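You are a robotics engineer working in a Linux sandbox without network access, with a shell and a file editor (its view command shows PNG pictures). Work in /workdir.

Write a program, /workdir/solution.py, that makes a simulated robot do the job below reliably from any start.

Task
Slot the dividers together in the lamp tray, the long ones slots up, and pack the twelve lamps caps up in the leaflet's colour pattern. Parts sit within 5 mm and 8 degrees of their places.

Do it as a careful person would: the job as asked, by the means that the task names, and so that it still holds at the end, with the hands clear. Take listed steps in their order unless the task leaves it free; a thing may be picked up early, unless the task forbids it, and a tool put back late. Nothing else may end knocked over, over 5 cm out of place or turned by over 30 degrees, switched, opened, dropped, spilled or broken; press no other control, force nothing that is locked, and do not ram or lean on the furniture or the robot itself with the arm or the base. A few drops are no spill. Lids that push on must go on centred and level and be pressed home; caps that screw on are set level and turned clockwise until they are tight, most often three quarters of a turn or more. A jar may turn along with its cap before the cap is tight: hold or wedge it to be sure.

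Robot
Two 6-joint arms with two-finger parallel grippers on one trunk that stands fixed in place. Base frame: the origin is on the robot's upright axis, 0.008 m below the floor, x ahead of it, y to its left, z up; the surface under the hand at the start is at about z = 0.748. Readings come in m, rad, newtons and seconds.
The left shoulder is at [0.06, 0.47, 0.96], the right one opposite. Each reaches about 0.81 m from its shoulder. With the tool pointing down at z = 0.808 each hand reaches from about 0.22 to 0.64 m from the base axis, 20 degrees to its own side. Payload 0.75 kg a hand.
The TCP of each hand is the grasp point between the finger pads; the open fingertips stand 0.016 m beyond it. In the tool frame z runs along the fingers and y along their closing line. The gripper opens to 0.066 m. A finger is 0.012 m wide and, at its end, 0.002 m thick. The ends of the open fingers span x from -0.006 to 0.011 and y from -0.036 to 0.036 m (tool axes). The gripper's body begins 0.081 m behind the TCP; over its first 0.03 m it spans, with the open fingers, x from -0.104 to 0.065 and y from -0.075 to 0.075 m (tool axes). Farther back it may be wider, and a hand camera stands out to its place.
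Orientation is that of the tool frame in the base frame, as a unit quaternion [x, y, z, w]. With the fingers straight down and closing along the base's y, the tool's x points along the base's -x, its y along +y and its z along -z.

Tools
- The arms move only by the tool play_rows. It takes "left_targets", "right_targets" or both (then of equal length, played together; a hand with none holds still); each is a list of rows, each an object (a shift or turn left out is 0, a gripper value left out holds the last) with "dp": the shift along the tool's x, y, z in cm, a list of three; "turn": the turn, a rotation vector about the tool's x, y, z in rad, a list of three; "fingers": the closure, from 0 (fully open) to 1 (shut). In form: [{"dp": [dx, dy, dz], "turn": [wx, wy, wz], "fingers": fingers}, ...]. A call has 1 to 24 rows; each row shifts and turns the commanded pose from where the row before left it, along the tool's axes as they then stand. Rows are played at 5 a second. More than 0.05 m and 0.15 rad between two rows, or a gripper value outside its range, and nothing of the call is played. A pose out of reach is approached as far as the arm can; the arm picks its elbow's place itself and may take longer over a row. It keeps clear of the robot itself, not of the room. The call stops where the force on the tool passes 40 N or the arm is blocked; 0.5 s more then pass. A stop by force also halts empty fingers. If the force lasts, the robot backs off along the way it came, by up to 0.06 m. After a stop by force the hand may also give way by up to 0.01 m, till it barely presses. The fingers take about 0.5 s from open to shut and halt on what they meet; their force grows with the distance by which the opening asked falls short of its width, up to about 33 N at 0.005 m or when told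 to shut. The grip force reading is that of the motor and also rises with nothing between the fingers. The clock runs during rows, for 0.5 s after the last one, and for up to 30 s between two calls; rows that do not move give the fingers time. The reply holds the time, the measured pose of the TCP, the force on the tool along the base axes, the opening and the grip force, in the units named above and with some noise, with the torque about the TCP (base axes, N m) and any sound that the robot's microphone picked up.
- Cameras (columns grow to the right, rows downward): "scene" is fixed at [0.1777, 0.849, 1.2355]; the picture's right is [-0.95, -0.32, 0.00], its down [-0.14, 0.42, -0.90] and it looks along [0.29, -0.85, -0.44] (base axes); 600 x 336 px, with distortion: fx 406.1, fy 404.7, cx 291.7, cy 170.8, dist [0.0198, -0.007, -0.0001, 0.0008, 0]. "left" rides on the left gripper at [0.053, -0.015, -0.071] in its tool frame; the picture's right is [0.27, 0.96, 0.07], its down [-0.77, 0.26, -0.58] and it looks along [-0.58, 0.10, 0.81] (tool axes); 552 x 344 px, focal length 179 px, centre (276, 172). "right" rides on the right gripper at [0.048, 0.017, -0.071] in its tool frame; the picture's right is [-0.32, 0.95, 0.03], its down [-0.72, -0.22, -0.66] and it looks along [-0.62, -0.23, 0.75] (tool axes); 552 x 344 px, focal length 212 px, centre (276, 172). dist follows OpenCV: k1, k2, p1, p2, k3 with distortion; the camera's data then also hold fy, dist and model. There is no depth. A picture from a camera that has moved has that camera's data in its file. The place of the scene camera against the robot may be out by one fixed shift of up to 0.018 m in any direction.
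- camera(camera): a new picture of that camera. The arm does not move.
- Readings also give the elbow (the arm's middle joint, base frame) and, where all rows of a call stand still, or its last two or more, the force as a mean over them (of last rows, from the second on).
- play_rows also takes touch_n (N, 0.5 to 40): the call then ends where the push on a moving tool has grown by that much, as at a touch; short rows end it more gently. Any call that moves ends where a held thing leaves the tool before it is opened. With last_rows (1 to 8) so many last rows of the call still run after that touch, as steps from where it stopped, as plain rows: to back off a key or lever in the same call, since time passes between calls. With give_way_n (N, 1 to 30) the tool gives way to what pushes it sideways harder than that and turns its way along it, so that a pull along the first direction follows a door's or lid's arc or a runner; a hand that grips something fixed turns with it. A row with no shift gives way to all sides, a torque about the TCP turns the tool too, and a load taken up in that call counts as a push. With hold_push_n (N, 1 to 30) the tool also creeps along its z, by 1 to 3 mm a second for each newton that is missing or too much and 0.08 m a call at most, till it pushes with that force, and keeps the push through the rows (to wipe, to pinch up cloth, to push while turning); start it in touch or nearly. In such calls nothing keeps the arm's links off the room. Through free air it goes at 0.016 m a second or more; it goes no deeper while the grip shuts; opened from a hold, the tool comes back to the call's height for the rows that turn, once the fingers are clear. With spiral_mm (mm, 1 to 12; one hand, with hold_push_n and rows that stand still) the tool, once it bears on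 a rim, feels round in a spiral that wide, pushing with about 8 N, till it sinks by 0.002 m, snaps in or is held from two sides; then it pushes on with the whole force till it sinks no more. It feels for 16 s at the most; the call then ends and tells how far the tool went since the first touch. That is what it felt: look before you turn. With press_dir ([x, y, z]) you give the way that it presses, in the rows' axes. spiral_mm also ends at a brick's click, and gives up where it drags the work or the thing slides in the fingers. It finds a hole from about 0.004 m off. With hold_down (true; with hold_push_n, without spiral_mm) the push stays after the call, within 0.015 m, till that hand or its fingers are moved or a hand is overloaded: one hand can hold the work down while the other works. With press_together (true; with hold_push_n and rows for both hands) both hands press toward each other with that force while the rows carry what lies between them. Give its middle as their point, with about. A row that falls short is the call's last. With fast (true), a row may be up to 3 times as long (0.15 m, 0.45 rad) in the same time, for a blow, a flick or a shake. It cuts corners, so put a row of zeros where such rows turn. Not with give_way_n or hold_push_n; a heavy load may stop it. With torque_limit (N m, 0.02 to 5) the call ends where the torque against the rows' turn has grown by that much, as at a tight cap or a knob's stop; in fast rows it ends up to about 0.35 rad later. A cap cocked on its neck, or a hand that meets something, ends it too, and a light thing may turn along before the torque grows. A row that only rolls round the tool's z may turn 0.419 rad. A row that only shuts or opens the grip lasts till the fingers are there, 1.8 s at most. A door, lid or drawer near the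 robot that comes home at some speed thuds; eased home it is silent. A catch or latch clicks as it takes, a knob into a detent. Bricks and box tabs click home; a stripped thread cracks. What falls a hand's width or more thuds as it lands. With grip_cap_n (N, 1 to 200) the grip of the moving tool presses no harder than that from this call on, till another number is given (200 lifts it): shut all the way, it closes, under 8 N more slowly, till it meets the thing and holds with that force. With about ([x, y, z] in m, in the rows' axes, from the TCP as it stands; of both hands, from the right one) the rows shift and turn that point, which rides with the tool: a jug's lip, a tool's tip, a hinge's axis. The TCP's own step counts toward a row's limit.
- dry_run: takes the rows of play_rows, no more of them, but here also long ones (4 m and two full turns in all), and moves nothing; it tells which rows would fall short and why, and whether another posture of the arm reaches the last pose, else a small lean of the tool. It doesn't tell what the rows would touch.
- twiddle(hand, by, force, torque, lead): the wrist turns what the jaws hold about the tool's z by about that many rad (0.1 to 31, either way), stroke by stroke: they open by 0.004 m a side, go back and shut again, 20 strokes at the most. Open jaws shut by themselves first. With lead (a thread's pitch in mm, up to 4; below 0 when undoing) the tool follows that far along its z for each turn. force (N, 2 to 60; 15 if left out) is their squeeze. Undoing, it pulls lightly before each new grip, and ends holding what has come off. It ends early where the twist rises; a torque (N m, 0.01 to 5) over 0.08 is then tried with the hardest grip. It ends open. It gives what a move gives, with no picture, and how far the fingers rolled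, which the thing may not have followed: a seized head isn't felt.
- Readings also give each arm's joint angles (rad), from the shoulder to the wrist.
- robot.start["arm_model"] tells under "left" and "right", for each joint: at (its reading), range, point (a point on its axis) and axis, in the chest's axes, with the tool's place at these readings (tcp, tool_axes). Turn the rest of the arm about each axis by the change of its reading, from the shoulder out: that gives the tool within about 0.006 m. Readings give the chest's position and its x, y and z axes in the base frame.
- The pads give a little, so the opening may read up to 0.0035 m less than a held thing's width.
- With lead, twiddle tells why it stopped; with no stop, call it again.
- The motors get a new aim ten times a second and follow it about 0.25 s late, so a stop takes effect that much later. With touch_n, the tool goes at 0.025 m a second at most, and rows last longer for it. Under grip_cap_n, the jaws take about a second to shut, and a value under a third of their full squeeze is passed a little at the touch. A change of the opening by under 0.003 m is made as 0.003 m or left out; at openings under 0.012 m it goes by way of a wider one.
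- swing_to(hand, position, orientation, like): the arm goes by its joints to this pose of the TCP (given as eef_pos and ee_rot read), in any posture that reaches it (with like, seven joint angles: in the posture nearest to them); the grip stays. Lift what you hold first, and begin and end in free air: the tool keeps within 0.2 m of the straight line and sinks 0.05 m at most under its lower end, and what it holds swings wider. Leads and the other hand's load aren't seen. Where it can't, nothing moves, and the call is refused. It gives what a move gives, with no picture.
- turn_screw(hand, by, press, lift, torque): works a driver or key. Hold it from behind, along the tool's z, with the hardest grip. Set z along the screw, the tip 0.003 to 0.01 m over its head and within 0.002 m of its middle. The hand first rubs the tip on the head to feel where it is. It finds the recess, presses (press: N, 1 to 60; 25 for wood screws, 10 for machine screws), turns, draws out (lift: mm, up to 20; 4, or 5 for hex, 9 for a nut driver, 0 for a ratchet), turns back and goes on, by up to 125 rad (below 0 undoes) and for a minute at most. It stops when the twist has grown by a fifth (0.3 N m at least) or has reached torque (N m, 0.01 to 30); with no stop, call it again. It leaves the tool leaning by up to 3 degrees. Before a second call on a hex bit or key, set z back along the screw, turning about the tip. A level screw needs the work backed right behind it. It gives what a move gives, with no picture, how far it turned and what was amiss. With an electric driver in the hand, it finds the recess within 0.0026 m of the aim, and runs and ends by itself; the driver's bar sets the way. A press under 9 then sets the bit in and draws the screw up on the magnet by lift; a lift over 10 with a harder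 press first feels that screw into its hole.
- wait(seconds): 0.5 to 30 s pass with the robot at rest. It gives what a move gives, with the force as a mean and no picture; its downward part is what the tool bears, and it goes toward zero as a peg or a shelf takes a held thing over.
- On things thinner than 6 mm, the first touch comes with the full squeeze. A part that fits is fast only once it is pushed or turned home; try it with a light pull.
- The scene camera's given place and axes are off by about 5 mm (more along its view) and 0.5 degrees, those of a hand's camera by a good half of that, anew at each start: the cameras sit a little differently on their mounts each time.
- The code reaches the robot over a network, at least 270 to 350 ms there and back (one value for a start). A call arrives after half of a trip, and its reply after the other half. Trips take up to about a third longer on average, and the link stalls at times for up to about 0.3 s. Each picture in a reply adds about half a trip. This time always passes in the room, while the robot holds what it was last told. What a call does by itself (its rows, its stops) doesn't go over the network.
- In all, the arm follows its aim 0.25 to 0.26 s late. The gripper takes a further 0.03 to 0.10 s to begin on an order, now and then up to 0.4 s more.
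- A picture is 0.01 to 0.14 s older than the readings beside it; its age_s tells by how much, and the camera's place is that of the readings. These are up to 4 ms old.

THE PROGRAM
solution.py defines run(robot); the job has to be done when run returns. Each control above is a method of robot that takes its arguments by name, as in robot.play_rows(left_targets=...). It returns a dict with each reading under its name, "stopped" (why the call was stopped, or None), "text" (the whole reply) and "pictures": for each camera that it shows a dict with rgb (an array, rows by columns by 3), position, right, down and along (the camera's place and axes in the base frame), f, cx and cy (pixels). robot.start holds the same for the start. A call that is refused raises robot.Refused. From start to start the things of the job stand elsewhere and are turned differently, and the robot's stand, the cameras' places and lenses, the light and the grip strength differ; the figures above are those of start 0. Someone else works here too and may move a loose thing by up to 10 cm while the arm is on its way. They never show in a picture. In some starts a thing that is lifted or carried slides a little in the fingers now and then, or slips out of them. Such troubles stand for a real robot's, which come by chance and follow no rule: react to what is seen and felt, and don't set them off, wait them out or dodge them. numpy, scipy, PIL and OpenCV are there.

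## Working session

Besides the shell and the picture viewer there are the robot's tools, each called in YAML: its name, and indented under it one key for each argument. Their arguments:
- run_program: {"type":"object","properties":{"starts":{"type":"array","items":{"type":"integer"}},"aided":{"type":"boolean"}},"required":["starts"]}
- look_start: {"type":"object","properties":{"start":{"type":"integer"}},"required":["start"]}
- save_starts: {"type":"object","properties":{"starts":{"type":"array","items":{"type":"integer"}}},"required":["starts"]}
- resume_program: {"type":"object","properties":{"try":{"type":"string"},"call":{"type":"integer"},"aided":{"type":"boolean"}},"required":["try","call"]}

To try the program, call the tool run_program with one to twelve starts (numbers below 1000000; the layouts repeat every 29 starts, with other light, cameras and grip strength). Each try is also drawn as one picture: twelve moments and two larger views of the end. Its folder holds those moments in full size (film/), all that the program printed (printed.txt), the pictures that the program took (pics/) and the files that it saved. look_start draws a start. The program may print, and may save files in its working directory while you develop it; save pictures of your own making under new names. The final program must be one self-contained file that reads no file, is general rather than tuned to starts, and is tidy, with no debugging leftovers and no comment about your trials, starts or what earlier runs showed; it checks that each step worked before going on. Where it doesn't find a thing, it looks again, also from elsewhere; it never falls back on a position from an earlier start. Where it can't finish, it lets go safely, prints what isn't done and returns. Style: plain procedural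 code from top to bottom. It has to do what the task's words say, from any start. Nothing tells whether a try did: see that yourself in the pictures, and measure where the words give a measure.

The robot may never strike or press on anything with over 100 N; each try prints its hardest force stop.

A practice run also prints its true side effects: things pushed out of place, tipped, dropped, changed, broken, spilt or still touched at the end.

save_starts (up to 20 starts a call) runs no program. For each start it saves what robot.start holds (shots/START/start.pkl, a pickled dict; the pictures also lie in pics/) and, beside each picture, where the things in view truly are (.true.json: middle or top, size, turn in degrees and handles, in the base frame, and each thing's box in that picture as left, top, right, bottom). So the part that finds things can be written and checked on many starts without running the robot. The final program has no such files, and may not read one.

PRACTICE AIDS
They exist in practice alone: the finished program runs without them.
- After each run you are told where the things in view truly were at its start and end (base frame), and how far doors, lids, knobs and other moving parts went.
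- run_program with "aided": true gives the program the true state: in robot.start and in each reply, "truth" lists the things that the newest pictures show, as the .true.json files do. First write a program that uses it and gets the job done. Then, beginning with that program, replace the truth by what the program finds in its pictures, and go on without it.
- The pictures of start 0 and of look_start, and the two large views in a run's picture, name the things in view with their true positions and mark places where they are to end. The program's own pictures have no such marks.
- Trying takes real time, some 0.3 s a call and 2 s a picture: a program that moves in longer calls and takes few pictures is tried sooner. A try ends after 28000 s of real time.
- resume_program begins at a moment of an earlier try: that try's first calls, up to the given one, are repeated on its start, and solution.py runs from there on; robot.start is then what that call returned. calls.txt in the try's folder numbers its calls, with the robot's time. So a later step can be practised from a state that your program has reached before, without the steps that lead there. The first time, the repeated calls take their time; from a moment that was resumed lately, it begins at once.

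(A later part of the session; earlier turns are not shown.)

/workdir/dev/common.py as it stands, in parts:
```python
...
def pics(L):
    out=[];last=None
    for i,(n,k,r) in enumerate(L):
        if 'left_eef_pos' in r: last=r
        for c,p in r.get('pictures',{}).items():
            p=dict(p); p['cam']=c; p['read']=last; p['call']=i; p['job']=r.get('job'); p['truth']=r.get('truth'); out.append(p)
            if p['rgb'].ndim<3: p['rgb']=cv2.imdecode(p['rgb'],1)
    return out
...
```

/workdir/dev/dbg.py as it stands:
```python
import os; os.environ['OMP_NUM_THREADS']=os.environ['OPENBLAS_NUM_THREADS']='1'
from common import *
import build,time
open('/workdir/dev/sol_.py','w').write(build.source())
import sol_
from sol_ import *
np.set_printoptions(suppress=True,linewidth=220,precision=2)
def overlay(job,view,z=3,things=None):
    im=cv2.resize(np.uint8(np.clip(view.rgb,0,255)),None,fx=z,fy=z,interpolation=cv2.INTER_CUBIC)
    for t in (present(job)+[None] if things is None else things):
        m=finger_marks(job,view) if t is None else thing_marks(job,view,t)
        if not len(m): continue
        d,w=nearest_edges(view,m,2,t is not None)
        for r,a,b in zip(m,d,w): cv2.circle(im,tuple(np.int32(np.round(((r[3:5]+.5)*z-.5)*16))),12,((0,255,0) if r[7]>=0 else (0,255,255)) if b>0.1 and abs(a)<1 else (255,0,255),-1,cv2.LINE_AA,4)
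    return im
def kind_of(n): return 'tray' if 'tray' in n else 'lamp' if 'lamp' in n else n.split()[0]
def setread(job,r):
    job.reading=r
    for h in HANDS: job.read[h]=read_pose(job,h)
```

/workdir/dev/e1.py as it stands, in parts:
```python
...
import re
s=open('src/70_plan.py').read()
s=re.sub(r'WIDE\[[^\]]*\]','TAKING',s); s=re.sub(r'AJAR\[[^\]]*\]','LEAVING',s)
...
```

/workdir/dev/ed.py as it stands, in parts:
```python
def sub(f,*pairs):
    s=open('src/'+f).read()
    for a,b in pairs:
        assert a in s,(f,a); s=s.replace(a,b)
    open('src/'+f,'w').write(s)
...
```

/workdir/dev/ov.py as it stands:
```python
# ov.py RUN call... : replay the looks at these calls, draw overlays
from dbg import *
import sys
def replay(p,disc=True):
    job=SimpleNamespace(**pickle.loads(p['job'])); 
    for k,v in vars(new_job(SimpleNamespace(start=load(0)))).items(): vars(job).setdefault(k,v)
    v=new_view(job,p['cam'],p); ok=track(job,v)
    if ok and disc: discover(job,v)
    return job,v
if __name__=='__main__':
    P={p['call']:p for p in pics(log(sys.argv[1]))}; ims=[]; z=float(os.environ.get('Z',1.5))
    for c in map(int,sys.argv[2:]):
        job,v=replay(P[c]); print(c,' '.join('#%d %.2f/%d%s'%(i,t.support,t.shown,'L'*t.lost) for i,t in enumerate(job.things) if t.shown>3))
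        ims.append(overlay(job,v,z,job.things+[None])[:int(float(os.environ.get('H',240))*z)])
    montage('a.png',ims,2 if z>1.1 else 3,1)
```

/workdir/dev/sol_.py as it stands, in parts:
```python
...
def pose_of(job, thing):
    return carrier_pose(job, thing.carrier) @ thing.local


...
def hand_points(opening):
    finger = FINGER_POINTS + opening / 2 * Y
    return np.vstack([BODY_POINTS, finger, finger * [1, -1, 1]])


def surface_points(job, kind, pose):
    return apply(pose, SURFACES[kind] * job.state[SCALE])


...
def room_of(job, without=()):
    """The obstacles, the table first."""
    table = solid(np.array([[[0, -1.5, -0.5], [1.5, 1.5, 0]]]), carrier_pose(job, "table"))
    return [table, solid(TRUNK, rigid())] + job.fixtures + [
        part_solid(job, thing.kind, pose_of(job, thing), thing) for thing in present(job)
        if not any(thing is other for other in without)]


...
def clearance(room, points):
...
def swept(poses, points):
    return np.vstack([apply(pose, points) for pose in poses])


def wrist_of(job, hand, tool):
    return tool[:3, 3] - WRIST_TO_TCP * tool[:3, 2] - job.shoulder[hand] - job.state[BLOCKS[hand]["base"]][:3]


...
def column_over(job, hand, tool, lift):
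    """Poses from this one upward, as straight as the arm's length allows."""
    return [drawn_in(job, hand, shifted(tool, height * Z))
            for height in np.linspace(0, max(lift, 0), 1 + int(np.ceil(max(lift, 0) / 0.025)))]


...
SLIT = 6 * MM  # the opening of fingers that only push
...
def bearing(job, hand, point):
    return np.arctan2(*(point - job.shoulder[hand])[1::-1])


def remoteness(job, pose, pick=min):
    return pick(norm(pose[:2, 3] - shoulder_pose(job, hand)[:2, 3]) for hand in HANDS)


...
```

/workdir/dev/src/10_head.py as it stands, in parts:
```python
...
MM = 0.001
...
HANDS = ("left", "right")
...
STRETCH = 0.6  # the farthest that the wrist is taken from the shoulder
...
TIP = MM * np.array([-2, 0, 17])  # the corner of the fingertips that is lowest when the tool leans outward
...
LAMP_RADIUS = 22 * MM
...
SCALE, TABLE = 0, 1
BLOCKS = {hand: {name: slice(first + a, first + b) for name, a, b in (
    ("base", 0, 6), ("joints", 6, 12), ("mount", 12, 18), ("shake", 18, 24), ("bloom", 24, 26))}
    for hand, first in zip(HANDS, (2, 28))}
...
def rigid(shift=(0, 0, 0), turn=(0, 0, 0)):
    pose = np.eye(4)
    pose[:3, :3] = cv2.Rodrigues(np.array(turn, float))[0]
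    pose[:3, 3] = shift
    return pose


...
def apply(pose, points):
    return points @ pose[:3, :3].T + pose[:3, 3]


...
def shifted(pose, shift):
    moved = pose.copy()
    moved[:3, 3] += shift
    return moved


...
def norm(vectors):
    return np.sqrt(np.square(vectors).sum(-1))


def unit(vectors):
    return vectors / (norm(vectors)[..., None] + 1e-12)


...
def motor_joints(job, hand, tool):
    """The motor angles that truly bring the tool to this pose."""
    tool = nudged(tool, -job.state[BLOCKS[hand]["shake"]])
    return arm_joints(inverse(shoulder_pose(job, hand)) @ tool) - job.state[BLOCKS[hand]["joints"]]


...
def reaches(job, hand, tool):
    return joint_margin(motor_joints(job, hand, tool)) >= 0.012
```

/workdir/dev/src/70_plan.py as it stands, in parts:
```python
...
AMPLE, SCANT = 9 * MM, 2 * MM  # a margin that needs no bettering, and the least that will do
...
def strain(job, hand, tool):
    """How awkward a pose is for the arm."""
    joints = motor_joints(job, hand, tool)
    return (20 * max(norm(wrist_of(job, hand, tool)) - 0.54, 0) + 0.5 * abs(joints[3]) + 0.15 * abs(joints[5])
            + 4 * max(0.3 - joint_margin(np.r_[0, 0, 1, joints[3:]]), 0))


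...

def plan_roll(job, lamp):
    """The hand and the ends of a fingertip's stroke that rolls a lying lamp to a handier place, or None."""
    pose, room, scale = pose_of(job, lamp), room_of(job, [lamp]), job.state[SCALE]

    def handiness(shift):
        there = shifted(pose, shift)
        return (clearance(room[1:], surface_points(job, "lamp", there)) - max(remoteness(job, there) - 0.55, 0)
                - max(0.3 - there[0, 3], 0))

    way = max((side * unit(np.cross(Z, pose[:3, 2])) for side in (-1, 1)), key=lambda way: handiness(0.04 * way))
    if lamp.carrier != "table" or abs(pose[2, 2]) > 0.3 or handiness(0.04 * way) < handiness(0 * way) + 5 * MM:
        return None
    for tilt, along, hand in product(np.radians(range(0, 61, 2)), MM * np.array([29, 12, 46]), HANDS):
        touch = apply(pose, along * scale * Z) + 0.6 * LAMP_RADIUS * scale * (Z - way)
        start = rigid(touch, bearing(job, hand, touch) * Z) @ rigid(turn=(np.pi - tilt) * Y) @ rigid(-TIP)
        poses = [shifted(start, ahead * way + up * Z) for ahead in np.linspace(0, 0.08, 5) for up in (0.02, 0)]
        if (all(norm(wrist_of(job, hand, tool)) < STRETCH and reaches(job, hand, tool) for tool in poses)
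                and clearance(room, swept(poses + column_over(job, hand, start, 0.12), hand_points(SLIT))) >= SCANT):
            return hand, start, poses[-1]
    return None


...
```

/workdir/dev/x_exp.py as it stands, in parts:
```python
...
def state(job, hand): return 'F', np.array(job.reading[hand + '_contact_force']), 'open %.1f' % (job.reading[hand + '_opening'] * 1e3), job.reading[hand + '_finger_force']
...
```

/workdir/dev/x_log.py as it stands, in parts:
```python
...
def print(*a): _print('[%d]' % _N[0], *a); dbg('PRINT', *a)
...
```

```bash
cd /workdir/dev; cat src/50_room.py src/80_look.py; cat mkresume.py; cat build.py
```

```text
# ---------------------------------------------------------------- clearance

ROOMY = 30 * MM  # More clearance than this isn't measured.


def shell_points(low, high, spacing):
    """Points on the surface of a box."""
    grid = np.array(list(product(*(np.linspace(a, b, 2 + int((b - a) / spacing)) for a, b in zip(low, high)))))
    return np.unique(grid[((grid == low) | (grid == high)).any(1)], axis=0)


def finger_points():
    points = []
    for z in MM * np.r_[17:-24:-4, -28:-81:-8]:
        low, high, thickness = (np.interp(-z, -FINGER_SECTIONS[:, 0], column) for column in FINGER_SECTIONS.T[1:])
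        points.append(np.insert(shell_points([low, 0], [high, thickness], 12 * MM), 2, z, axis=1))
    return np.vstack(points)


FINGER_POINTS = finger_points()
BODY_POINTS = np.vstack([shell_points(low, high, 16 * MM) for low, high in HAND_BOXES])
SURFACES = {kind: np.vstack([shell_points(low, high, 10 * MM) for low, high in BOXES[kind]]) for kind in BOXES}
SURFACES["lamp"] = rings(np.vstack([LAMP_BODY, LAMP_CAP]), 12)
LAMP_DISCS = MM * np.array([[[-22, 0], [22, 56]], [[-16.5, 56], [16.5, 78]], [[-13, 78], [13, 103]]])


def hand_points(opening):
    finger = FINGER_POINTS + opening / 2 * Y
    return np.vstack([BODY_POINTS, finger, finger * [1, -1, 1]])


def surface_points(job, kind, pose):
    return apply(pose, SURFACES[kind] * job.state[SCALE])


def moving_points(job, hand):
    """The hand as it is now and what it holds, in the tool frame."""
    load = held_by(job, hand)
    points = hand_points(job.reading[hand + "_opening"])
    return points if load is None else np.vstack([points, surface_points(job, load.kind, load.local)])


def solid(boxes, pose, owner=None):
    """An obstacle made of boxes, or of discs where they are given as radius and height."""
    low, high = boxes[:, 0].min(0)[[0, -2, -1]], boxes[:, 1].max(0)[[0, -2, -1]]
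    corners = apply(pose, np.array(list(product(*zip(low, high)))))
    return SimpleNamespace(boxes=boxes, back=inverse(pose), owner=owner,
                           low=corners.min(0) - ROOMY, high=corners.max(0) + ROOMY)


def part_solid(job, kind, pose, owner=None):
    return solid(BOXES.get(kind, LAMP_DISCS) * job.state[SCALE], pose, owner)


def hand_solid(tool, opening):
    fingers = []
    for z in MM * np.r_[9:-33:-8, -80]:
        low, high, thickness = (np.interp(min(-z, 55 * MM), -FINGER_SECTIONS[:, 0], column)
                                for column in FINGER_SECTIONS.T[1:])
        front = fingers[-1][0][2] if fingers else FINGER_SECTIONS[0, 0]
        fingers.append([[low, -opening / 2 - thickness, z], [high, opening / 2 + thickness, front]])
    return solid(np.vstack([HAND_BOXES, fingers]), tool)


def arm_solids(job, hand, tool=None):
    """A hand and its forearm as obstacles: where they are, or with the tool at this pose."""
    frames = true_frames(job, hand, read_joints(job, hand) if tool is None else motor_joints(job, hand, tool))
    forearm = np.array([[[-0.04, -0.04, -0.03], [0.04, 0.04, FOREARM + 0.03]]])
    return [hand_solid(frames[-1], job.reading[hand + "_opening"]), solid(forearm, frames[2])]


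def room_of(job, without=()):
    """The obstacles, the table first."""
    table = solid(np.array([[[0, -1.5, -0.5], [1.5, 1.5, 0]]]), carrier_pose(job, "table"))
    return [table, solid(TRUNK, rigid())] + job.fixtures + [
        part_solid(job, thing.kind, pose_of(job, thing), thing) for thing in present(job)
        if not any(thing is other for other in without)]


def distances(obstacle, points):
    local = apply(obstacle.back, points)
    if obstacle.boxes.shape[2] == 2:
        local = np.c_[norm(local[:, :2]), local[:, 2]]
    beyond = np.maximum(obstacle.boxes[:, None, 0] - local, local - obstacle.boxes[:, None, 1])
    return (norm(np.maximum(beyond, 0)) + np.minimum(beyond.max(2), 0)).min(0)


def clearance(room, points):
    least, low, high = ROOMY, points.min(0), points.max(0)
    points = points[np.argsort(points[:, 2])]
    for obstacle in room:
        if (obstacle.low < high).all() and (obstacle.high > low).all():
            near = points[:np.searchsorted(points[:, 2], obstacle.high[2])]
            near = near[((near > obstacle.low) & (near < obstacle.high)).all(1)]
            least = distances(obstacle, near).min(initial=least)
    return least


def swept(poses, points):
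    return np.vstack([apply(pose, points) for pose in poses])


def wrist_of(job, hand, tool):
    return tool[:3, 3] - WRIST_TO_TCP * tool[:3, 2] - job.shoulder[hand] - job.state[BLOCKS[hand]["base"]][:3]


def drawn_in(job, hand, tool, stretch=STRETCH):
    """The pose moved level toward the shoulder as far as the arm's length asks for."""
    wrist = wrist_of(job, hand, tool)
    excess = norm(wrist[:2]) - np.sqrt(max(stretch ** 2 - wrist[2] ** 2, 0.01))
    return shifted(tool, -max(excess, 0) * unit(wrist * [1, 1, 0]))


def lift_needed(job, tool, points):
    """How far the tool has to rise for these of its points to pass over standing lamps."""
    return job.state[TABLE] + LAMP_HEIGHT * job.state[SCALE] + ROOMY - apply(tool, points)[:, 2].min()


def column_over(job, hand, tool, lift):
    """Poses from this one upward, as straight as the arm's length allows."""
    return [drawn_in(job, hand, shifted(tool, height * Z))
            for height in np.linspace(0, max(lift, 0), 1 + int(np.ceil(max(lift, 0) / 0.025)))]
# ---------------------------------------------------------------- looking around

SIGHT = 0.25  # the angle between the tool's z and the middle of what the camera sees past the fingertips
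SURVEY = (  # for the left hand: the point looked at, heading, angle from straight down, distance
    (0.44, 0.02, -0.6, 0.4, 0.42), (0.34, 0.28, 0.0, 0.2, 0.42), (0.56, 0.44, 0.2, 0.45, 0.42),
    (0.60, 0.12, -0.2, 0.65, 0.45), (0.46, 0.16, -1.3, 0.5, 0.38), (0.36, 0.38, -2.2, 0.3, 0.34))


def look(job, hand):
    view = new_view(job, hand, job.robot.camera(camera=hand)["pictures"][hand])
    if track(job, view):
        discover(job, view)
    return view


def viewing_pose(job, hand, point, heading, slant, distance):
    tool = rigid(turn=heading * Z) @ rigid(turn=(np.pi + SIGHT - slant) * Y)
    sight = apply(tool, np.array([-np.sin(SIGHT), 0, np.cos(SIGHT)]))
    return shifted(tool, point - distance * sight - apply(tool, job.mount[hand][:3, 3]))


def look_at(job, hand, point, heading, slant, distance, reserved=()):
    """Looks at a point from about this direction and distance. None where the hand has no room for that."""
    load, points = held_by(job, hand), moving_points(job, hand)
    room = room_of(job, [load]) + arm_solids(job, OTHER[hand]) + list(reserved)
    changes = product((0, -0.4, 0.4, -0.8, 0.8), (0, 0.15, 0.3, 0.45, 0.6, -0.15, -0.3), (0, 0.05, 0.1, -0.05))
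    for turn, lean, back in sorted(changes, key=lambda change: norm(np.multiply(change, (1, 1.5, 6)))):
        pose = viewing_pose(job, hand, point, heading + turn, slant + lean, distance + back)
        if (norm(wrist_of(job, hand, pose)) < STRETCH - 0.015 and reaches(job, hand, pose)
                and lift_needed(job, pose, points) < 0 and (job.leaflet is not None or pose[0, 3] < 0.56)
                and clearance(room, apply(pose, points)) >= ROOMY):
            travel(job, hand, pose, None if load else FULL_OPENING)
            return look(job, hand)
    return None


def inspect(job, point, hand=None, swerve=0.0, slant=0.25, distance=0.3):
    """Looks at a point from above, with the nearer hand unless one is named."""
    hand = hand or HANDS[int(point[1] < 0)]
    park(job, OTHER[hand])
    return look_at(job, hand, point, bearing(job, hand, point) + swerve, slant, distance)


def search(job):
    """Looks from ever new places until each thing has been seen twice: where it or its like was, and anywhere."""
    for tries in range(30):
        doubtful = [thing for thing in job.things if thing.lost or thing.sightings < 2]
        if not doubtful:
            return
        thing = doubtful[tries % len(doubtful)]
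        leads = [thing] if thing.sightings or not thing.lost else present(job, thing.kind)
        place = job.random.uniform([0.22, -0.62], [0.72, 0.62])
        if leads and (tries < 4 or tries % 3 == 0):
            place = middle_of(job, leads[job.random.integers(len(leads))])[:2]
            place += thing.lost * min(0.03 * tries, 0.1) * job.random.normal(size=2)
        inspect(job, np.r_[place, job.state[TABLE] + 0.04], swerve=job.random.uniform(-0.9, 0.9), distance=0.36)
    job.searches += 1


def study_leaflet(job):
    """Finds the leaflet and reads its pattern until two pictures agree."""
    views, readings = [], []
    for tries in range(12):
        if job.leaflet is None:
            point = np.array([0.68, (-1) ** (tries + 1) * (0.12, 0.3, 0.02)[tries // 2 % 3], job.state[TABLE]])
            views += filter(None, [inspect(job, point, swerve=0.3 * np.sign(point[1]), slant=0.75, distance=0.48)])
            job.leaflet = fit_leaflet(job, views) if len(views) > 1 else None
            continue
        x, y, yaw, width = job.leaflet
        board = rigid([x, y, job.state[TABLE]], yaw * Z) @ rigid(turn=(np.pi / 2 - SLANT) * Y)
        job.fixtures = [solid(width * np.array([[[0, -0.5, 0], [0.3, 0.5, 0.707]]]), board)]
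        drawing = leaflet_points(job, job.leaflet, DRAWN_LAMPS).mean(0)
        view = inspect(job, drawing, swerve=job.random.uniform(-0.3, 0.3), slant=job.random.uniform(0.5, 0.8))
        pattern = view and read_pattern(job, view)
        if pattern and pattern in readings:
            return pattern
        readings.append(pattern)
    job.leaflet, job.fixtures = None, []
    raise Setback("the leaflet's pattern couldn't be read")


def survey(job):
    """Finds the things, the racks under the dividers and the pattern, and learns the errors of both arms."""
    for hand in HANDS:
        park(job, OTHER[hand])
        for x, y, heading, slant, distance in SURVEY:
            look_at(job, hand, np.array([x, SIDE[hand] * y, job.state[TABLE]]), SIDE[hand] * heading, slant, distance)
    search(job)
    if missing(job):
        raise Setback("not found: " + ", ".join(thing.kind for thing in missing(job)))
    job.pattern = study_leaflet(job)
    if job.tray.local[0, 1] < 0:
        rest_on(job, job.tray, "table", sliding(0.5 * MM, 0.005), pose_of(job, job.tray) @ rigid(turn=np.pi * Z))
    job.fixtures += [solid(RACK, pose_of(job, divider)) for divider in present(job, "long", "short")]
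    points = np.vstack([surface_points(job, thing.kind, pose_of(job, thing)) for thing in present(job, *BOXES)]
                       + [middle_of(job, lamp) for lamp in present(job, "lamp")])
    job.ground = cv2.convexHull(np.float32(points[:, :2] / MM))
# mkresume.py RUN call : solution that resumes with the logged state of that camera call
from common import *
import sys,base64,zlib,build
p=[p for p in pics(log(sys.argv[1])) if p['call']==int(sys.argv[2])][0]
open('x_resume.py','w').write('''
import base64 as _b64, zlib as _z
def _new_job(robot):
    job = SimpleNamespace(**_pickle.loads(_z.decompress(_b64.b64decode(%r)))); job.robot = robot
    return job
'''%base64.b64encode(zlib.compress(p['job'])))
open('/workdir/solution.py','w').write(build.source(['x_log.py','x_resume.py']+sys.argv[3:]))
import glob,sys
def source(extra=()):
    return '\n\n'.join(open(f).read() for f in sorted(glob.glob('/workdir/dev/src/*.py'))+['/workdir/dev/'+e for e in extra])
if __name__=='__main__':
    open('/workdir/solution.py','w').write(source(sys.argv[1:]))
```

```bash
cd /workdir/dev; cat > /tmp/t2.py <<'E'
import sys; sys.path.insert(0,'/workdir/dev')
from ov import *
P=[p for p in pics(log('019_start79')) if p['job']]; print(P[-1]['call'])
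job=SimpleNamespace(**pickle.loads(P[-1]['job'])); lamp=job.things[8]
pose, room, scale = pose_of(job, lamp), room_of(job, [lamp]), job.state[SCALE]
print(pose, lamp.carrier, job.shoulder, job.state[TABLE], job.leaflet)
def handiness(shift):
    there = shifted(pose, shift)
    return (clearance(room[1:], surface_points(job, "lamp", there)) - max(remoteness(job, there) - 0.55, 0) - max(0.3 - there[0, 3], 0))
way = max((side * unit(np.cross(Z, pose[:3, 2])) for side in (-1, 1)), key=lambda way: handiness(0.04 * way))
print(way, handiness(0*way), handiness(.04*way))
hand='right'
print(job.state[BLOCKS[hand]['joints']])
for along in (12,29):
  for tilt in np.radians(range(20,80,4)):
    touch = apply(pose, along*MM * scale * Z) + 0.6 * LAMP_RADIUS * scale * (Z - way)
    start = rigid(touch, bearing(job, hand, touch) * Z) @ rigid(turn=(np.pi - tilt) * Y) @ rigid(-TIP)
    poses = [shifted(start, ahead * way + up * Z) for ahead in np.linspace(0, 0.08, 5) for up in (0.02, 0)]
    print(along,round(np.degrees(tilt)), max(norm(wrist_of(job, hand, tool)) for tool in poses).round(3), motor_joints(job,hand,start), motor_joints(job,hand,poses[-1]), round(clearance(room, swept(poses + column_over(job, hand, start, 0.12), hand_points(SLIT))),4))
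E
python3 /tmp/t2.py
```

```text
542
[[ 0.75  0.49  0.44  0.78]
 [ 0.38  0.22 -0.9  -0.33]
 [-0.54  0.84 -0.02  0.76]
 [ 0.    0.    0.    1.  ]] table {'left': array([0.06, 0.47, 0.96]), 'right': array([ 0.06, -0.47,  0.96])} 0.7324898354085196 [0.71 0.14 0.18 0.41]
[-0.9  -0.44  0.  ] -0.14717340913890867 -0.10863741410950681
[ 0.01  0.01  0.01  0.02 -0.04  0.05]
12 20 0.668 [ 0.17  1.36  0.19 -0.02  1.27 -0.04] [ 0.13  1.14  0.63 -0.    1.05 -0.08] 0.03
12 24 0.654 [ 0.17  1.37  0.19 -0.02  1.2  -0.04] [ 0.13  1.06  0.81  0.    0.88 -0.09] 0.03
12 28 0.64 [ 0.17  1.38  0.19 -0.02  1.12 -0.04] [ 0.13  1.01  0.94  0.01  0.74 -0.09] 0.03
12 32 0.627 [ 0.17  1.39  0.19 -0.02  1.03 -0.04] [ 0.13  0.97  1.05  0.02  0.6  -0.1 ] 0.03
12 36 0.615 [ 0.17  1.41  0.19 -0.02  0.95 -0.04] [ 0.13  0.94  1.14  0.03  0.46 -0.12] 0.03
12 40 0.603 [ 0.17  1.33  0.37 -0.02  0.77 -0.04] [ 0.13  0.92  1.22  0.06  0.34 -0.14] 0.03
12 44 0.593 [ 0.17  1.24  0.61 -0.03  0.57 -0.03] [ 0.13  0.91  1.29  0.12  0.21 -0.21] 0.0297
12 48 0.583 [ 0.17  1.19  0.74 -0.03  0.41 -0.03] [ 0.13  0.9   1.35  0.45  0.09 -0.53] 0.0292
12 52 0.575 [ 0.17  1.16  0.83 -0.04  0.27 -0.02] [ 0.13  0.9   1.4   2.75  0.11 -2.83] 0.0288
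12 56 0.567 [ 0.17  1.15  0.91 -0.09  0.14  0.03] [ 0.13  0.91  1.44  2.97  0.22 -3.06] 0.0243
12 60 0.561 [ 0.17  1.15  0.96 -2.76  0.06  2.7 ] [ 0.13  0.92  1.47  3.02  0.34 -3.11] 0.0169
12 64 0.557 [ 0.17  1.16  1.   -3.1   0.17  3.04] [ 0.13  0.94  1.49  3.04  0.45 -3.13] 0.0096
12 68 0.554 [ 0.17  1.17  1.03 -3.12  0.28  3.06] [ 0.13  0.96  1.51  3.06  0.56 -3.15] 0.0025
12 72 0.552 [ 0.17  1.19  1.04 -3.13  0.39  3.07] [ 0.13  0.99  1.52  3.07  0.66 -3.15] -0.0045
12 76 0.551 [ 0.17  1.22  1.05 -3.14  0.48  3.07] [ 0.12  1.02  1.52  3.07  0.76 -3.16] -0.0113
29 20 0.673 [ 0.15  1.36  0.19 -0.02  1.27 -0.04] [ 0.11  1.19  0.54 -0.    1.1  -0.09] 0.03
29 24 0.659 [ 0.15  1.37  0.19 -0.02  1.2  -0.04] [ 0.11  1.09  0.75  0.    0.92 -0.09] 0.03
29 28 0.645 [ 0.15  1.38  0.19 -0.02  1.11 -0.04] [ 0.11  1.03  0.89  0.01  0.76 -0.1 ] 0.03
29 32 0.632 [ 0.15  1.39  0.19 -0.02  1.03 -0.04] [ 0.11  0.99  1.01  0.02  0.62 -0.11] 0.03
29 36 0.62 [ 0.15  1.41  0.19 -0.02  0.95 -0.04] [ 0.11  0.96  1.1   0.03  0.48 -0.12] 0.03
29 40 0.608 [ 0.15  1.42  0.19 -0.02  0.86 -0.04] [ 0.1   0.94  1.19  0.06  0.35 -0.15] 0.0299
29 44 0.598 [ 0.15  1.28  0.52 -0.03  0.61 -0.03] [ 0.1   0.92  1.26  0.12  0.23 -0.21] 0.0294
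29 48 0.588 [ 0.15  1.22  0.67 -0.03  0.44 -0.03] [ 0.1   0.92  1.32  0.37  0.11 -0.46] 0.0289
29 52 0.58 [ 0.15  1.19  0.78 -0.04  0.3  -0.02] [ 0.1   0.92  1.37  2.6   0.1  -2.69] 0.0284
29 56 0.572 [ 0.15  1.18  0.86 -0.07  0.16  0.01] [ 0.1   0.92  1.41  2.94  0.21 -3.03] 0.0239
29 60 0.566 [ 0.15  1.17  0.92 -1.07  0.05  1.01] [ 0.1   0.94  1.44  3.01  0.32 -3.1 ] 0.0165
29 64 0.562 [ 0.15  1.18  0.96 -3.08  0.15  3.02] [ 0.1   0.95  1.46  3.03  0.43 -3.12] 0.0093
29 68 0.558 [ 0.15  1.19  0.99 -3.12  0.26  3.06] [ 0.1   0.98  1.48  3.05  0.54 -3.14] 0.0021
29 72 0.557 [ 0.15  1.21  1.   -3.13  0.36  3.07] [ 0.1   1.    1.49  3.06  0.65 -3.15] -0.0049
29 76 0.556 [ 0.15  1.23  1.01 -3.13  0.46  3.07] [ 0.1   1.04  1.49  3.07  0.75 -3.16] -0.0117
```

```bash
cd /workdir/dev; cat > /tmp/e.py <<'E'
import sys; sys.path.insert(0,'/workdir/dev')
from ed import *
sub('src/70_plan.py',('''def plan_roll(job, lamp):''','''def pushing_pose(job, hand, point):
    """The handiest pose that has the corner of the fingertips at a point, or None."""
    tools = [rigid(point, bearing(job, hand, point) * Z) @ rigid(turn=(np.pi - tilt) * Y) @ rigid(-TIP)
             for tilt in np.radians(range(61))]
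    return min((tool for tool in tools if norm(wrist_of(job, hand, tool)) < STRETCH and reaches(job, hand, tool)),
               key=lambda tool: strain(job, hand, tool), default=None)


def plan_roll(job, lamp):'''),
('''    for tilt, along, hand in product(np.radians(range(0, 61, 2)), MM * np.array([29, 12, 46]), HANDS):
''','''    for along, hand in product(MM * np.array([29, 12, 46]), HANDS):
'''),
('''        start = rigid(touch, bearing(job, hand, touch) * Z) @ rigid(turn=(np.pi - tilt) * Y) @ rigid(-TIP)
        poses = [shifted(start, ahead * way + up * Z) for ahead in np.linspace(0, 0.08, 5) for up in (0.02, 0)]
        if (all(norm(wrist_of(job, hand, tool)) < STRETCH and reaches(job, hand, tool) for tool in poses)
                and clearance(room, swept(poses + column_over(job, hand, start, 0.12), hand_points(SLIT))) >= SCANT):
            return hand, start, poses[-1]
''','''        tools = [pushing_pose(job, hand, touch + ahead * way) for ahead in np.linspace(0, 0.08, 5)]
        if all(tool is not None for tool in tools) and clearance(
                room, swept(tools + column_over(job, hand, tools[0], 0.12), hand_points(SLIT))) >= SCANT:
            return hand, tools[0], tools[-1]
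'''))
E
python3 /tmp/e.py; cat ed.py | head -20; cat common.py | head -30; python3 build.py x_log.py; python3 /tmp/t.py
```

```text
def sub(f,*pairs):
    s=open('src/'+f).read()
    for a,b in pairs:
        assert a in s,(f,a); s=s.replace(a,b)
    open('src/'+f,'w').write(s)
def cut(f,a,b,new):
    s=open('src/'+f).read(); i=s.index(a); j=s.index(b,i) if b else len(s); open('src/'+f,'w').write(s[:i]+new+s[j:])
import pickle, json, glob, numpy as np, cv2
def load(s): return pickle.load(open(f'/workdir/shots/{s}/start.pkl','rb'))
def truth(s):
    T={}
    for f in glob.glob(f'/workdir/shots/{s}/pics/*.true.json'):
        for t in json.load(open(f))['things']:
            T[(t['name'],tuple(t.get('centre',t.get('top',[]))))]=t
    return [T[k] for k in sorted(T)]
def save(name,rgb,z=1):
    if z!=1: rgb=cv2.resize(rgb,None,fx=z,fy=z,interpolation=cv2.INTER_CUBIC)
    cv2.imwrite('/workdir/view/'+name,rgb[...,::-1] if rgb.ndim==3 else rgb)
def log(run):
    f=glob.glob(f'/workdir/runs/{run:03d}_*/log.pkl') if isinstance(run,int) else glob.glob(f'/workdir/runs/{run}/log.pkl')
    F=open(f[0],'rb'); L=[]
    while True:
        try: L.append(pickle.load(F))
        except Exception: break
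    return L[0] if isinstance(L[0],list) else L
def pics(L):
    out=[];last=None
    for i,(n,k,r) in enumerate(L):
        if 'left_eef_pos' in r: last=r
        for c,p in r.get('pictures',{}).items():
            p=dict(p); p['cam']=c; p['read']=last; p['call']=i; p['job']=r.get('job'); p['truth']=r.get('truth'); out.append(p)
            if p['rgb'].ndim<3: p['rgb']=cv2.imdecode(p['rgb'],1)
    return out
def montage(name,ims,cols=3,z=1):
    H=max(i.shape[0] for i in ims);W=max(i.shape[1] for i in ims)
    ims=[np.pad(i,((0,H-i.shape[0]),(0,W-i.shape[1]),(0,0))) for i in ims]
    while len(ims)%cols: ims.append(np.zeros_like(ims[0]))
542
rest None 0.022889375686645508
NoneTraceback (most recent call last):
  File "/tmp/e.py", line 3, in <module>
    sub('src/70_plan.py',('''def plan_roll(job, lamp):''','''def pushing_pose(job, hand, point):
    ~~~^^^^^^^^^^^^^^^^^^^^^^^^^^^^^^^^^^^^^^^^^^^^^^^^^^^^^^^^^^^^^^^^^^^^^^^^^^^^^^^^^^^^^^^^^
        """The handiest pose that has the corner of the fingertips at a point, or None."""
        ^^^^^^^^^^^^^^^^^^^^^^^^^^^^^^^^^^^^^^^^^^^^^^^^^^^^^^^^^^^^^^^^^^^^^^^^^^^^^^^^^^
    ...<18 lines>...
                return hand, tools[0], tools[-1]
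                ^^^^^^^^^^^^^^^^^^^^^^^^^^^^^^^^
    '''))
    ^^^^^
  File "/workdir/dev/ed.py", line 2, in sub
    s=open('src/'+f).read()
      ~~~~^^^^^^^^^^
FileNotFoundError: [Errno 2] No such file or directory: 'src/src/70_plan.py'
```

```bash
cd /workdir/dev; sed -i "s#sub('src/70_plan.py'#sub('70_plan.py'#" /tmp/e.py; python3 /tmp/e.py; python3 build.py x_log.py; python3 /tmp/t.py; cat x_log.py
```

```text
542
rest None 0.037798166275024414
('right', array([ 0.79, -0.36,  0.78]), array([ 0.8 ,  0.12, -0.59]), array([ 0.72, -0.39,  0.78]), array([ 0.15,  1.18,  0.82, -0.05,  0.23, -0.01]))
rest None 0.03634214401245117
('right', array([ 0.76, -0.37,  0.78]), array([ 0.66,  0.09, -0.74]), array([ 0.69, -0.41,  0.78]), array([ 0.14,  1.11,  0.84, -0.03,  0.49, -0.03]))
rest None 0.03649711608886719
('right', array([ 0.74, -0.38,  0.78]), array([ 0.61,  0.08, -0.79]), array([ 0.67, -0.42,  0.79]), array([ 0.12,  1.01,  1.01, -0.03,  0.49, -0.03]))
rest (np.float64(0.006961836124175835), array([ 0.32, -0.05,  0.76]), array([0., 1., 0.])) 2.5604803562164307
('right', array([ 0.71, -0.4 ,  0.79]), array([ 0.56,  0.06, -0.83]), array([ 0.64, -0.43,  0.79]), array([ 0.11,  0.93,  1.14, -0.03,  0.52, -0.03]))
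import pickle as _pickle, time as _time, traceback as _tb
np.set_printoptions(suppress=True, linewidth=200, precision=1)
_N = [0, 0.0]; _OUT = open('out.txt', 'w'); _LOGF = open('log.pkl', 'wb'); _JOB = []; _CUR = [None, None]; _print = print
def dbg(*a):
    _print('[%d %.0f]' % (_N[0], _JOB[0].reading['time'] if _JOB else 0), *a, file=_OUT, flush=True)
def print(*a): _print('[%d]' % _N[0], *a); dbg('PRINT', *a)
class _Log:
    def __init__(s, robot): s.r = robot; s.start = robot.start; s.Refused = robot.Refused; _pickle.dump(('start', {}, robot.start), _LOGF)
    def __getattr__(s, n):
        def f(**k):
            t = _time.time(); r = getattr(s.r, n)(**k); _N[0] += 1; _N[1] += _time.time() - t; e = dict(r)
            if n == 'camera':
                e['job'] = _pickle.dumps({a: b for a, b in vars(_JOB[0]).items() if a != 'robot'}); _CUR[1] = r.get('truth')
                e['pictures'] = {c: dict(p, rgb=cv2.imencode('.png', p['rgb'])[1]) for c, p in r['pictures'].items()}
            _pickle.dump((n, k, e), _LOGF); _LOGF.flush()
            snd = [(key, r[key]) for key in r if 'sound' in key or 'heard' in key]
            if r.get('stopped') or snd: dbg('   !!', r['stopped'], snd)
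            return r
        return f
_new_job = new_job
def new_job(robot):
    _JOB.append(_new_job(robot)); return _JOB[0]
_settle = settle
def settle(job, hand, goal, points, level, upward):
    n = _N[0]; e0 = (apply(goal, points) - apply(tool_pose(job, hand), points)).mean(0) * 1e3
    _settle(job, hand, goal, points, level, upward)
    if _N[0] > n: dbg('   settle', _N[0] - n, e0, '->', (apply(goal, points) - apply(tool_pose(job, hand), points)).mean(0) * 1e3)
def _kind(n): return 'tray' if 'tray' in n else 'lamp' if 'lamp' in n else n.split()[0]
_look = look
def look(job, hand):
    was = [t.lost for t in job.things]; t0 = _time.process_time(); view = _look(job, hand); th = _CUR[0]
    msg = ['  look', hand[0], _tb.extract_stack()[-2].name, '%.1fs' % (_time.process_time() - t0), 'o%.1f' % (view.opening * 1e3), 'tray %.2f/%d' % (job.tray.support, job.tray.shown)]
    if th is None: msg.append(''.join('%x' % len(present(job, k)) for k in ('tray', 'long', 'short', 'lamp')))
    else:
        P = pose_of(job, th); c = middle_of(job, th); G = inverse(tool_pose(job, th.carrier if th.carrier in HANDS else hand)) @ P
        msg += ['it %.2f/%d' % (th.support, th.shown), 'tilt %.1f' % np.degrees(np.arccos(min(1, P[2, 2]))), 'pad', apply(inverse(G), PAD) * 1e3, 'ang %.1f' % np.degrees(np.arctan2(G[0, 2], -G[2, 2]))]
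        if _CUR[1]:
            T = min(_CUR[1], key=lambda t: norm(np.array(t['centre']) - c) + (_kind(t['name']) != th.kind)); msg += ['| true', (T['centre'] - c) * 1e3, T['tilt']]
    msg += ['%s#%d %s' % (t.kind, i, 'LOST' if t.lost else 'found') for i, t in enumerate(job.things) if t.lost != was[i] and job.pattern]
    msg += ['low#%d %.2f/%d' % (i, t.support, t.shown) for i, t in enumerate(job.things) if not t.lost and t.shown >= PLAIN and t.support < SUPPORTED]
    dbg(*msg); return view
_carry = carry
def carry(job, move):
    _CUR[0] = move.thing
    dbg('MOVE', name_of(move.thing), '#%d' % [t is move.thing for t in job.things].index(True), move.hand, 'swap' if move.swap else '', 'margin %.1f' % (move.margin * 1e3), 'tilt %.0f' % (np.degrees(np.arccos(min(1, -move.put[2, 2]))) * np.sign(-move.put[2, 0])), 'held' if move.take is None else move.take[:3, 3] * 1e3, move.put[:3, 3] * 1e3)
    _carry(job, move)
    dbg('END', min((np.array(misfit(job, move.thing, s.pose)) * [1e3, 1e3, 57.3] for s in seats_of(job) if s.kind == move.thing.kind), key=norm), 'tray', job.tray.local[:2, 3] * 1e3, 'empty', len(empty_seats(job)))
_slide = slide_to
def slide_to(job, hand, goal, stride=12 * MM, free=True):
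    _slide(job, hand, goal, stride, free)
    if not free:
        f = feet_of(job, held_by(job, hand)) if held_by(job, hand) else PAD[None]
        dbg('   down', (apply(tool_pose(job, hand), f) - apply(goal, f)).mean(0) * 1e3, 'F', np.array(job.reading[hand + '_contact_force']))
_run = run
def run(robot):
    t = _time.time()
    try: _run(_Log(robot))
    except Exception: dbg(_tb.format_exc()); raise
    finally: dbg('wall %.0f, in calls %.0f' % (_time.time() - t, _N[1]))
```

```bash
cd /workdir/dev; tail -8 ../runs/019_start79/out.txt | cut -c1-200; tail -5 ../runs/019_start79/calls.txt | cut -c1-150; grep -n "^ *542" ../runs/019_start79/calls.txt | cut -c1-100; python3 mkresume.py 019_start79 542
```

```text
[536 979]    down [ 0.1 -1.5  2. ] F [ 4.2 -3.   5. ]
[537 980]    down [-0.4 -2.2  2.8] F [ 3.7 -3.9  4.9]
[538 982]    down [ 0.3 -2.   4. ] F [ 0.6 -3.1  6. ]
[539 982]   look l watch 0.6s o25.2 tray 0.95/64 it 0.81/73 tilt 0.5 pad [-0.6  1.2 91.1] ang -26.0 | true [-0.9 -2.  -1.4] 2
[542 987]   look l confirm 0.7s o38.4 tray 1.00/18 it 0.88/34 tilt 0.0 pad [  0.5   1.5 151.2] ang -26.6 | true [-0.6 -2.5 -1.6] 0
[542 987] END [ 2.1 -0.   0. ] tray [488.4  18.9] empty 2
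[544 997] PRINT Not done. Not in place: red lamp
[544 997] wall 1246, in calls 775
540 985.0 s play_rows
541 987.0 s play_rows
542 987.3 s camera
543 994.5 s play_rows
544 997.4 s play_rows
542:542 987.3 s camera
```

resume_program:
  try: "019_start79"
  call: 542
  aided: true

```text
start 79: the program ran to its end; ended at 1170 s after 94 calls; force stops 0; side effects: none; picture: runs/020_start79/film.png
truly, at the start (base frame, m): lamp tray middle [0.49, 0.013, 0.756], turned 5.0 degrees; long divider middle [0.306, 0.366, 0.764], turned -88.0 degrees; long divider middle [0.35, 0.368, 0.764], turned -88.0 degrees; short divider middle [0.328, -0.283, 0.764], turned 94.0 degrees; short divider middle [0.372, -0.279, 0.764], turned 94.0 degrees; short divider middle [0.415, -0.276, 0.764], turned 94.0 degrees; red lamp middle [0.753, -0.308, 0.784], turned 47.0 degrees; blue lamp middle [0.615, -0.225, 0.784], turned 160.0 degrees; yellow lamp middle [0.366, 0.164, 0.784], turned 56.0 degrees; red lamp middle [0.667, 0.403, 0.784], turned -19.0 degrees; blue lamp middle [0.483, 0.182, 0.784], turned 116.0 degrees; yellow lamp middle [0.742, -0.225, 0.784], turned 156.0 degrees; red lamp middle [0.415, -0.118, 0.784], turned -119.0 degrees; blue lamp middle [0.484, 0.353, 0.784], turned -80.0 degrees; yellow lamp middle [0.549, -0.358, 0.784], turned -166.0 degrees; red lamp middle [0.427, 0.485, 0.784], turned -74.0 degrees
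truly, at the end (base frame, m): lamp tray middle [0.488, 0.015, 0.756], turned 5.0 degrees; long divider middle [0.492, -0.012, 0.763], turned 5.0 degrees; long divider middle [0.486, 0.042, 0.763], turned 5.0 degrees; short divider middle [0.543, 0.02, 0.763], turned -85.0 degrees; short divider middle [0.489, 0.015, 0.763], turned -84.0 degrees; short divider middle [0.435, 0.01, 0.763], turned -85.0 degrees; red lamp middle [0.404, 0.061, 0.789], turned 81.0 degrees; blue lamp middle [0.569, 0.023, 0.789], turned -163.0 degrees; yellow lamp middle [0.414, -0.048, 0.789], turned 78.0 degrees; red lamp middle [0.519, -0.037, 0.788], turned -57.0 degrees; blue lamp middle [0.47, -0.043, 0.788], turned 93.0 degrees; yellow lamp middle [0.574, -0.031, 0.789], turned 146.0 degrees; red lamp middle [0.563, 0.075, 0.789], turned -96.0 degrees; blue lamp middle [0.409, 0.007, 0.789], turned -109.0 degrees; yellow lamp middle [0.517, 0.019, 0.788], turned -99.0 degrees; red lamp middle [0.463, 0.01, 0.788], turned -158.0 degrees
[94] Done: the dividers are slotted together and the lamps stand in the leaflet's pattern.
```

```bash
cd /workdir/dev; grep -v "down" ../runs/020_start79/out.txt | cut -c1-170; grep down ../runs/020_start79/out.txt | head -6
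```

```text
[8 1011]   look r look_at 0.4s o66.0 tray 0.00/0 123c lamp#8 found
[10 1014]   look r look_at 0.2s o66.0 tray 0.00/0 123c
[12 1017]   look r look_at 0.2s o66.0 tray 0.00/0 123c
[12 1017] MOVE red lamp #8 right  margin 7.9 tilt 30 [ 717.9 -415.   761.9] [315.  -18.4 763.7]
[14 1021]   look r look_at 0.3s o66.0 tray 0.00/0 it 0.94/78 tilt 91.1 pad [-195.    20.6  -29. ] ang -108.3 | true [-7.7 -9.5 -1.2] 91
[17 1026]   look r close_in 0.2s o66.0 tray 0.00/0 it 0.78/123 tilt 91.1 pad [-33.4  10.7  37.5] ang -120.3 | true [-7.2 -9.3 -2.3] 91
[19 1029]   look r close_in 0.2s o66.0 tray 0.00/0 it 0.89/127 tilt 91.1 pad [-1.6  0.7 38.1] ang -120.0 | true [-7.2 -9.1 -2.3] 91
[21 1032]   look r take 0.1s o43.6 tray 0.00/0 it 0.88/108 tilt 90.5 pad [-2.2  0.6 38.9] ang -119.9 | true [-7.9 -8.5 -2.2] 91
[23 1036]   look r take 0.2s o43.6 tray 0.00/0 it 0.89/104 tilt 91.8 pad [-2.2  0.6 38.9] ang -120.7 | true [-7.1 -8.3 -2.2] 91
[25 1041]   look r watch 0.6s o43.6 tray 1.00/36 it 0.89/104 tilt 90.0 pad [-2.1  0.5 39. ] ang -120.5 | true [-0.3  0.8 -2.4] 90
[27 1045]   look r watch 0.5s o43.6 tray 0.85/66 it 0.89/104 tilt 90.1 pad [-2.   0.5 39.2] ang -120.7 | true [-0.4 -0.  -2.6] 90
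[28 1047]    settle 1 [-1.2 -0.  -6.5] -> [-0.5  0.9 -1.2]
[31 1051]   look r watch 0.5s o43.6 tray 0.92/12 it 0.89/104 tilt 89.5 pad [-2.   0.5 39.2] ang -120.8 | true [-0.1  0.2 -2.5] 89
[34 1056]   look r confirm 0.5s o66.0 tray 1.00/119 it 0.85/50 tilt 90.0 pad [-120.8   32.6   37.5] ang -120.8 | true [ 1.2  2.  -3.7] 91
[34 1056] END [95.9 19.4 90. ] tray [486.9  17.8] empty 1
[34 1056] MOVE red lamp #8 left  margin 6.8 tilt 72 [315.1  42.  762.2] [315.    6.7 828.7]
[37 1066]   look l take 0.6s o48.4 tray 0.99/103 it 0.95/92 tilt 90.0 pad [-128.7   34.4   88.1] ang -71.4 | true [ 1.   2.  -2.5] 91
[39 1070]   look l close_in 0.5s o48.4 tray 0.81/47 it 0.83/80 tilt 90.0 pad [-33.2  19.3  88.2] ang -71.7 | true [ 1.   2.  -2.4] 91
[41 1073]   look l close_in 0.9s o48.4 tray 0.63/30 it 0.77/77 tilt 90.0 pad [-0.8  0.5 90.7] ang -71.6 | true [ 1.1  2.  -2.3] 91
[43 1076]   look l take 0.8s o25.2 tray 0.62/34 it 0.79/65 tilt 90.1 pad [-0.8  0.8 90.7] ang -71.6 | true [ 1.   1.8 -2.1] 91
[45 1080]   look l take 0.7s o25.2 tray 1.00/53 it 0.76/64 tilt 90.5 pad [-1.1  0.9 90.8] ang -71.8 | true [ 2.3  1.7 -2. ] 91
[48 1089]   look l watch 0.2s o25.2 tray 0.00/0 it 0.81/64 tilt 1.0 pad [-1.   0.8 90.8] ang -72.0 | true [ 1.1  1.9 -2.5] 1
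[50 1093]   look l watch 0.4s o25.2 tray 0.93/55 it 0.81/64 tilt 1.0 pad [-1.   0.8 90.8] ang -72.2 | true [ 1.3  2.  -1.9] 1 low#11 0.56/27
[53 1097]    settle 3 [ 4.1 -0.5 -3.1] -> [ 0.1 -1.2  3.6]
[56 1100]   look l watch 0.5s o25.2 tray 0.86/92 it 0.83/64 tilt 0.1 pad [-1.1  0.9 90.8] ang -72.2 | true [ 1.4  1.9 -2.8] 0
[59 1106]   look l confirm 0.2s o38.4 tray 0.00/0 it 0.00/0 tilt 0.0 pad [ -3.   -1.5 173.3] ang -71.7 | true [ 2.   2.  -2.8] 0
[61 1111]   look l look_at 0.7s o66.0 tray 1.00/162 it 0.98/48 tilt 0.0 pad [-34.5  20.6 272.4] ang -0.4 | true [ 2.   2.3 -2.8] 0
[61 1111] END [91.4 -3.9  0. ] tray [486.6  15.1] empty 1
[61 1111] MOVE red lamp #8 left  margin 9.0 tilt 0 [316.5  -2.9 831.5] [402.9  58.6 835.4]
[63 1114]   look l take 0.7s o48.0 tray 1.00/211 it 0.98/80 tilt 0.0 pad [  0.8  -1.4 151.6] ang -0.5 | true [ 2.   2.2 -2.8] 0
[65 1117]   look l close_in 0.7s o48.0 tray 1.00/205 it 0.98/86 tilt 0.0 pad [  0.9   1.7 128.5] ang -0.5 | true [ 1.9  2.3 -2.8] 0
[67 1120]   look l close_in 0.6s o48.0 tray 0.98/169 it 0.98/105 tilt 0.0 pad [ 1.6 -1.4 92.9] ang -0.3 | true [ 1.8  2.3 -2.8] 0
[70 1125]    settle 3 [ 0.5  2.1 -2. ] -> [ 0.  -0.8 -1. ]
[72 1127]   look l take 0.6s o25.2 tray 0.99/164 it 1.00/87 tilt 0.8 pad [-1.5 -0.  91.7] ang -0.3 | true [ 1.8  2.3 -3. ] 0
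[74 1131]   look l take 0.6s o25.2 tray 0.99/144 it 0.96/87 tilt 0.5 pad [-1.5 -0.  91.7] ang -0.3 | true [ 1.5  2.1 -2.1] 0
[76 1134]   look l watch 0.6s o25.2 tray 1.00/148 it 0.99/86 tilt 0.8 pad [-1.5 -0.1 91.9] ang -0.2 | true [ 2.1  0.9 -2.6] 1
[78 1137]   look l watch 0.6s o25.2 tray 1.00/187 it 0.98/86 tilt 0.4 pad [-1.6 -0.1 91.9] ang -0.4 | true [ 1.9  1.  -2.6] 0 low#17 0.29/14
[80 1141]    settle 2 [ 1.2  0.5 -4.2] -> [ 0.2 -0.8 -0.7]
[85 1147]   look l watch 0.7s o25.2 tray 1.00/183 it 0.98/73 tilt 0.0 pad [-1.6 -0.1 91.7] ang -0.5 | true [ 2.3  1.4 -2.2] 1
[88 1152]   look l confirm 0.8s o38.0 tray 1.00/186 it 0.95/76 tilt 0.0 pad [ -1.    0.1 147.1] ang -1.0 | true [ 1.7  1.4 -1.8] 0
[88 1152] END [ 1.8 -0.   0. ] tray [486.7  14.9] empty 1
[90 1156]   look l look_at 0.7s o66.0 tray 0.99/149 it 0.92/7 tilt 0.0 pad [ 30.3  44.2 231.3] ang -8.8 | true [ 1.7  1.3 -1.8] 0
[93 1164]   look r look_at 0.8s o66.0 tray 1.00/119 it 0.88/29 tilt 0.0 pad [104.2 -70.4 213.3] ang -17.5 | true [ 1.5  1.  -1.7] 0
[94 1170] PRINT Done: the dividers are slotted together and the lamps stand in the leaflet's pattern.
[94 1170] wall 157, in calls 134
[4 1003]    down [3.7 0.4 9.5] F [-21.1  -4.9  10.2]
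[5 1007]    down [0.2 0.8 3.3] F [20.9  2.8 -7.2]
[29 1049]    down [ 0.1 -0.9 -0.5] F [-0.1 -1.9  5.2]
[30 1051]    down [1.3 1.9 1.4] F [-2.4 -3.8  6.2]
[54 1099]    down [-1.8 -0.8  0.2] F [-7.3  9.1  6.6]
[55 1100]    down [ 0.3 -0.4  1.1] F [-7.4  7.5  8.6]
```

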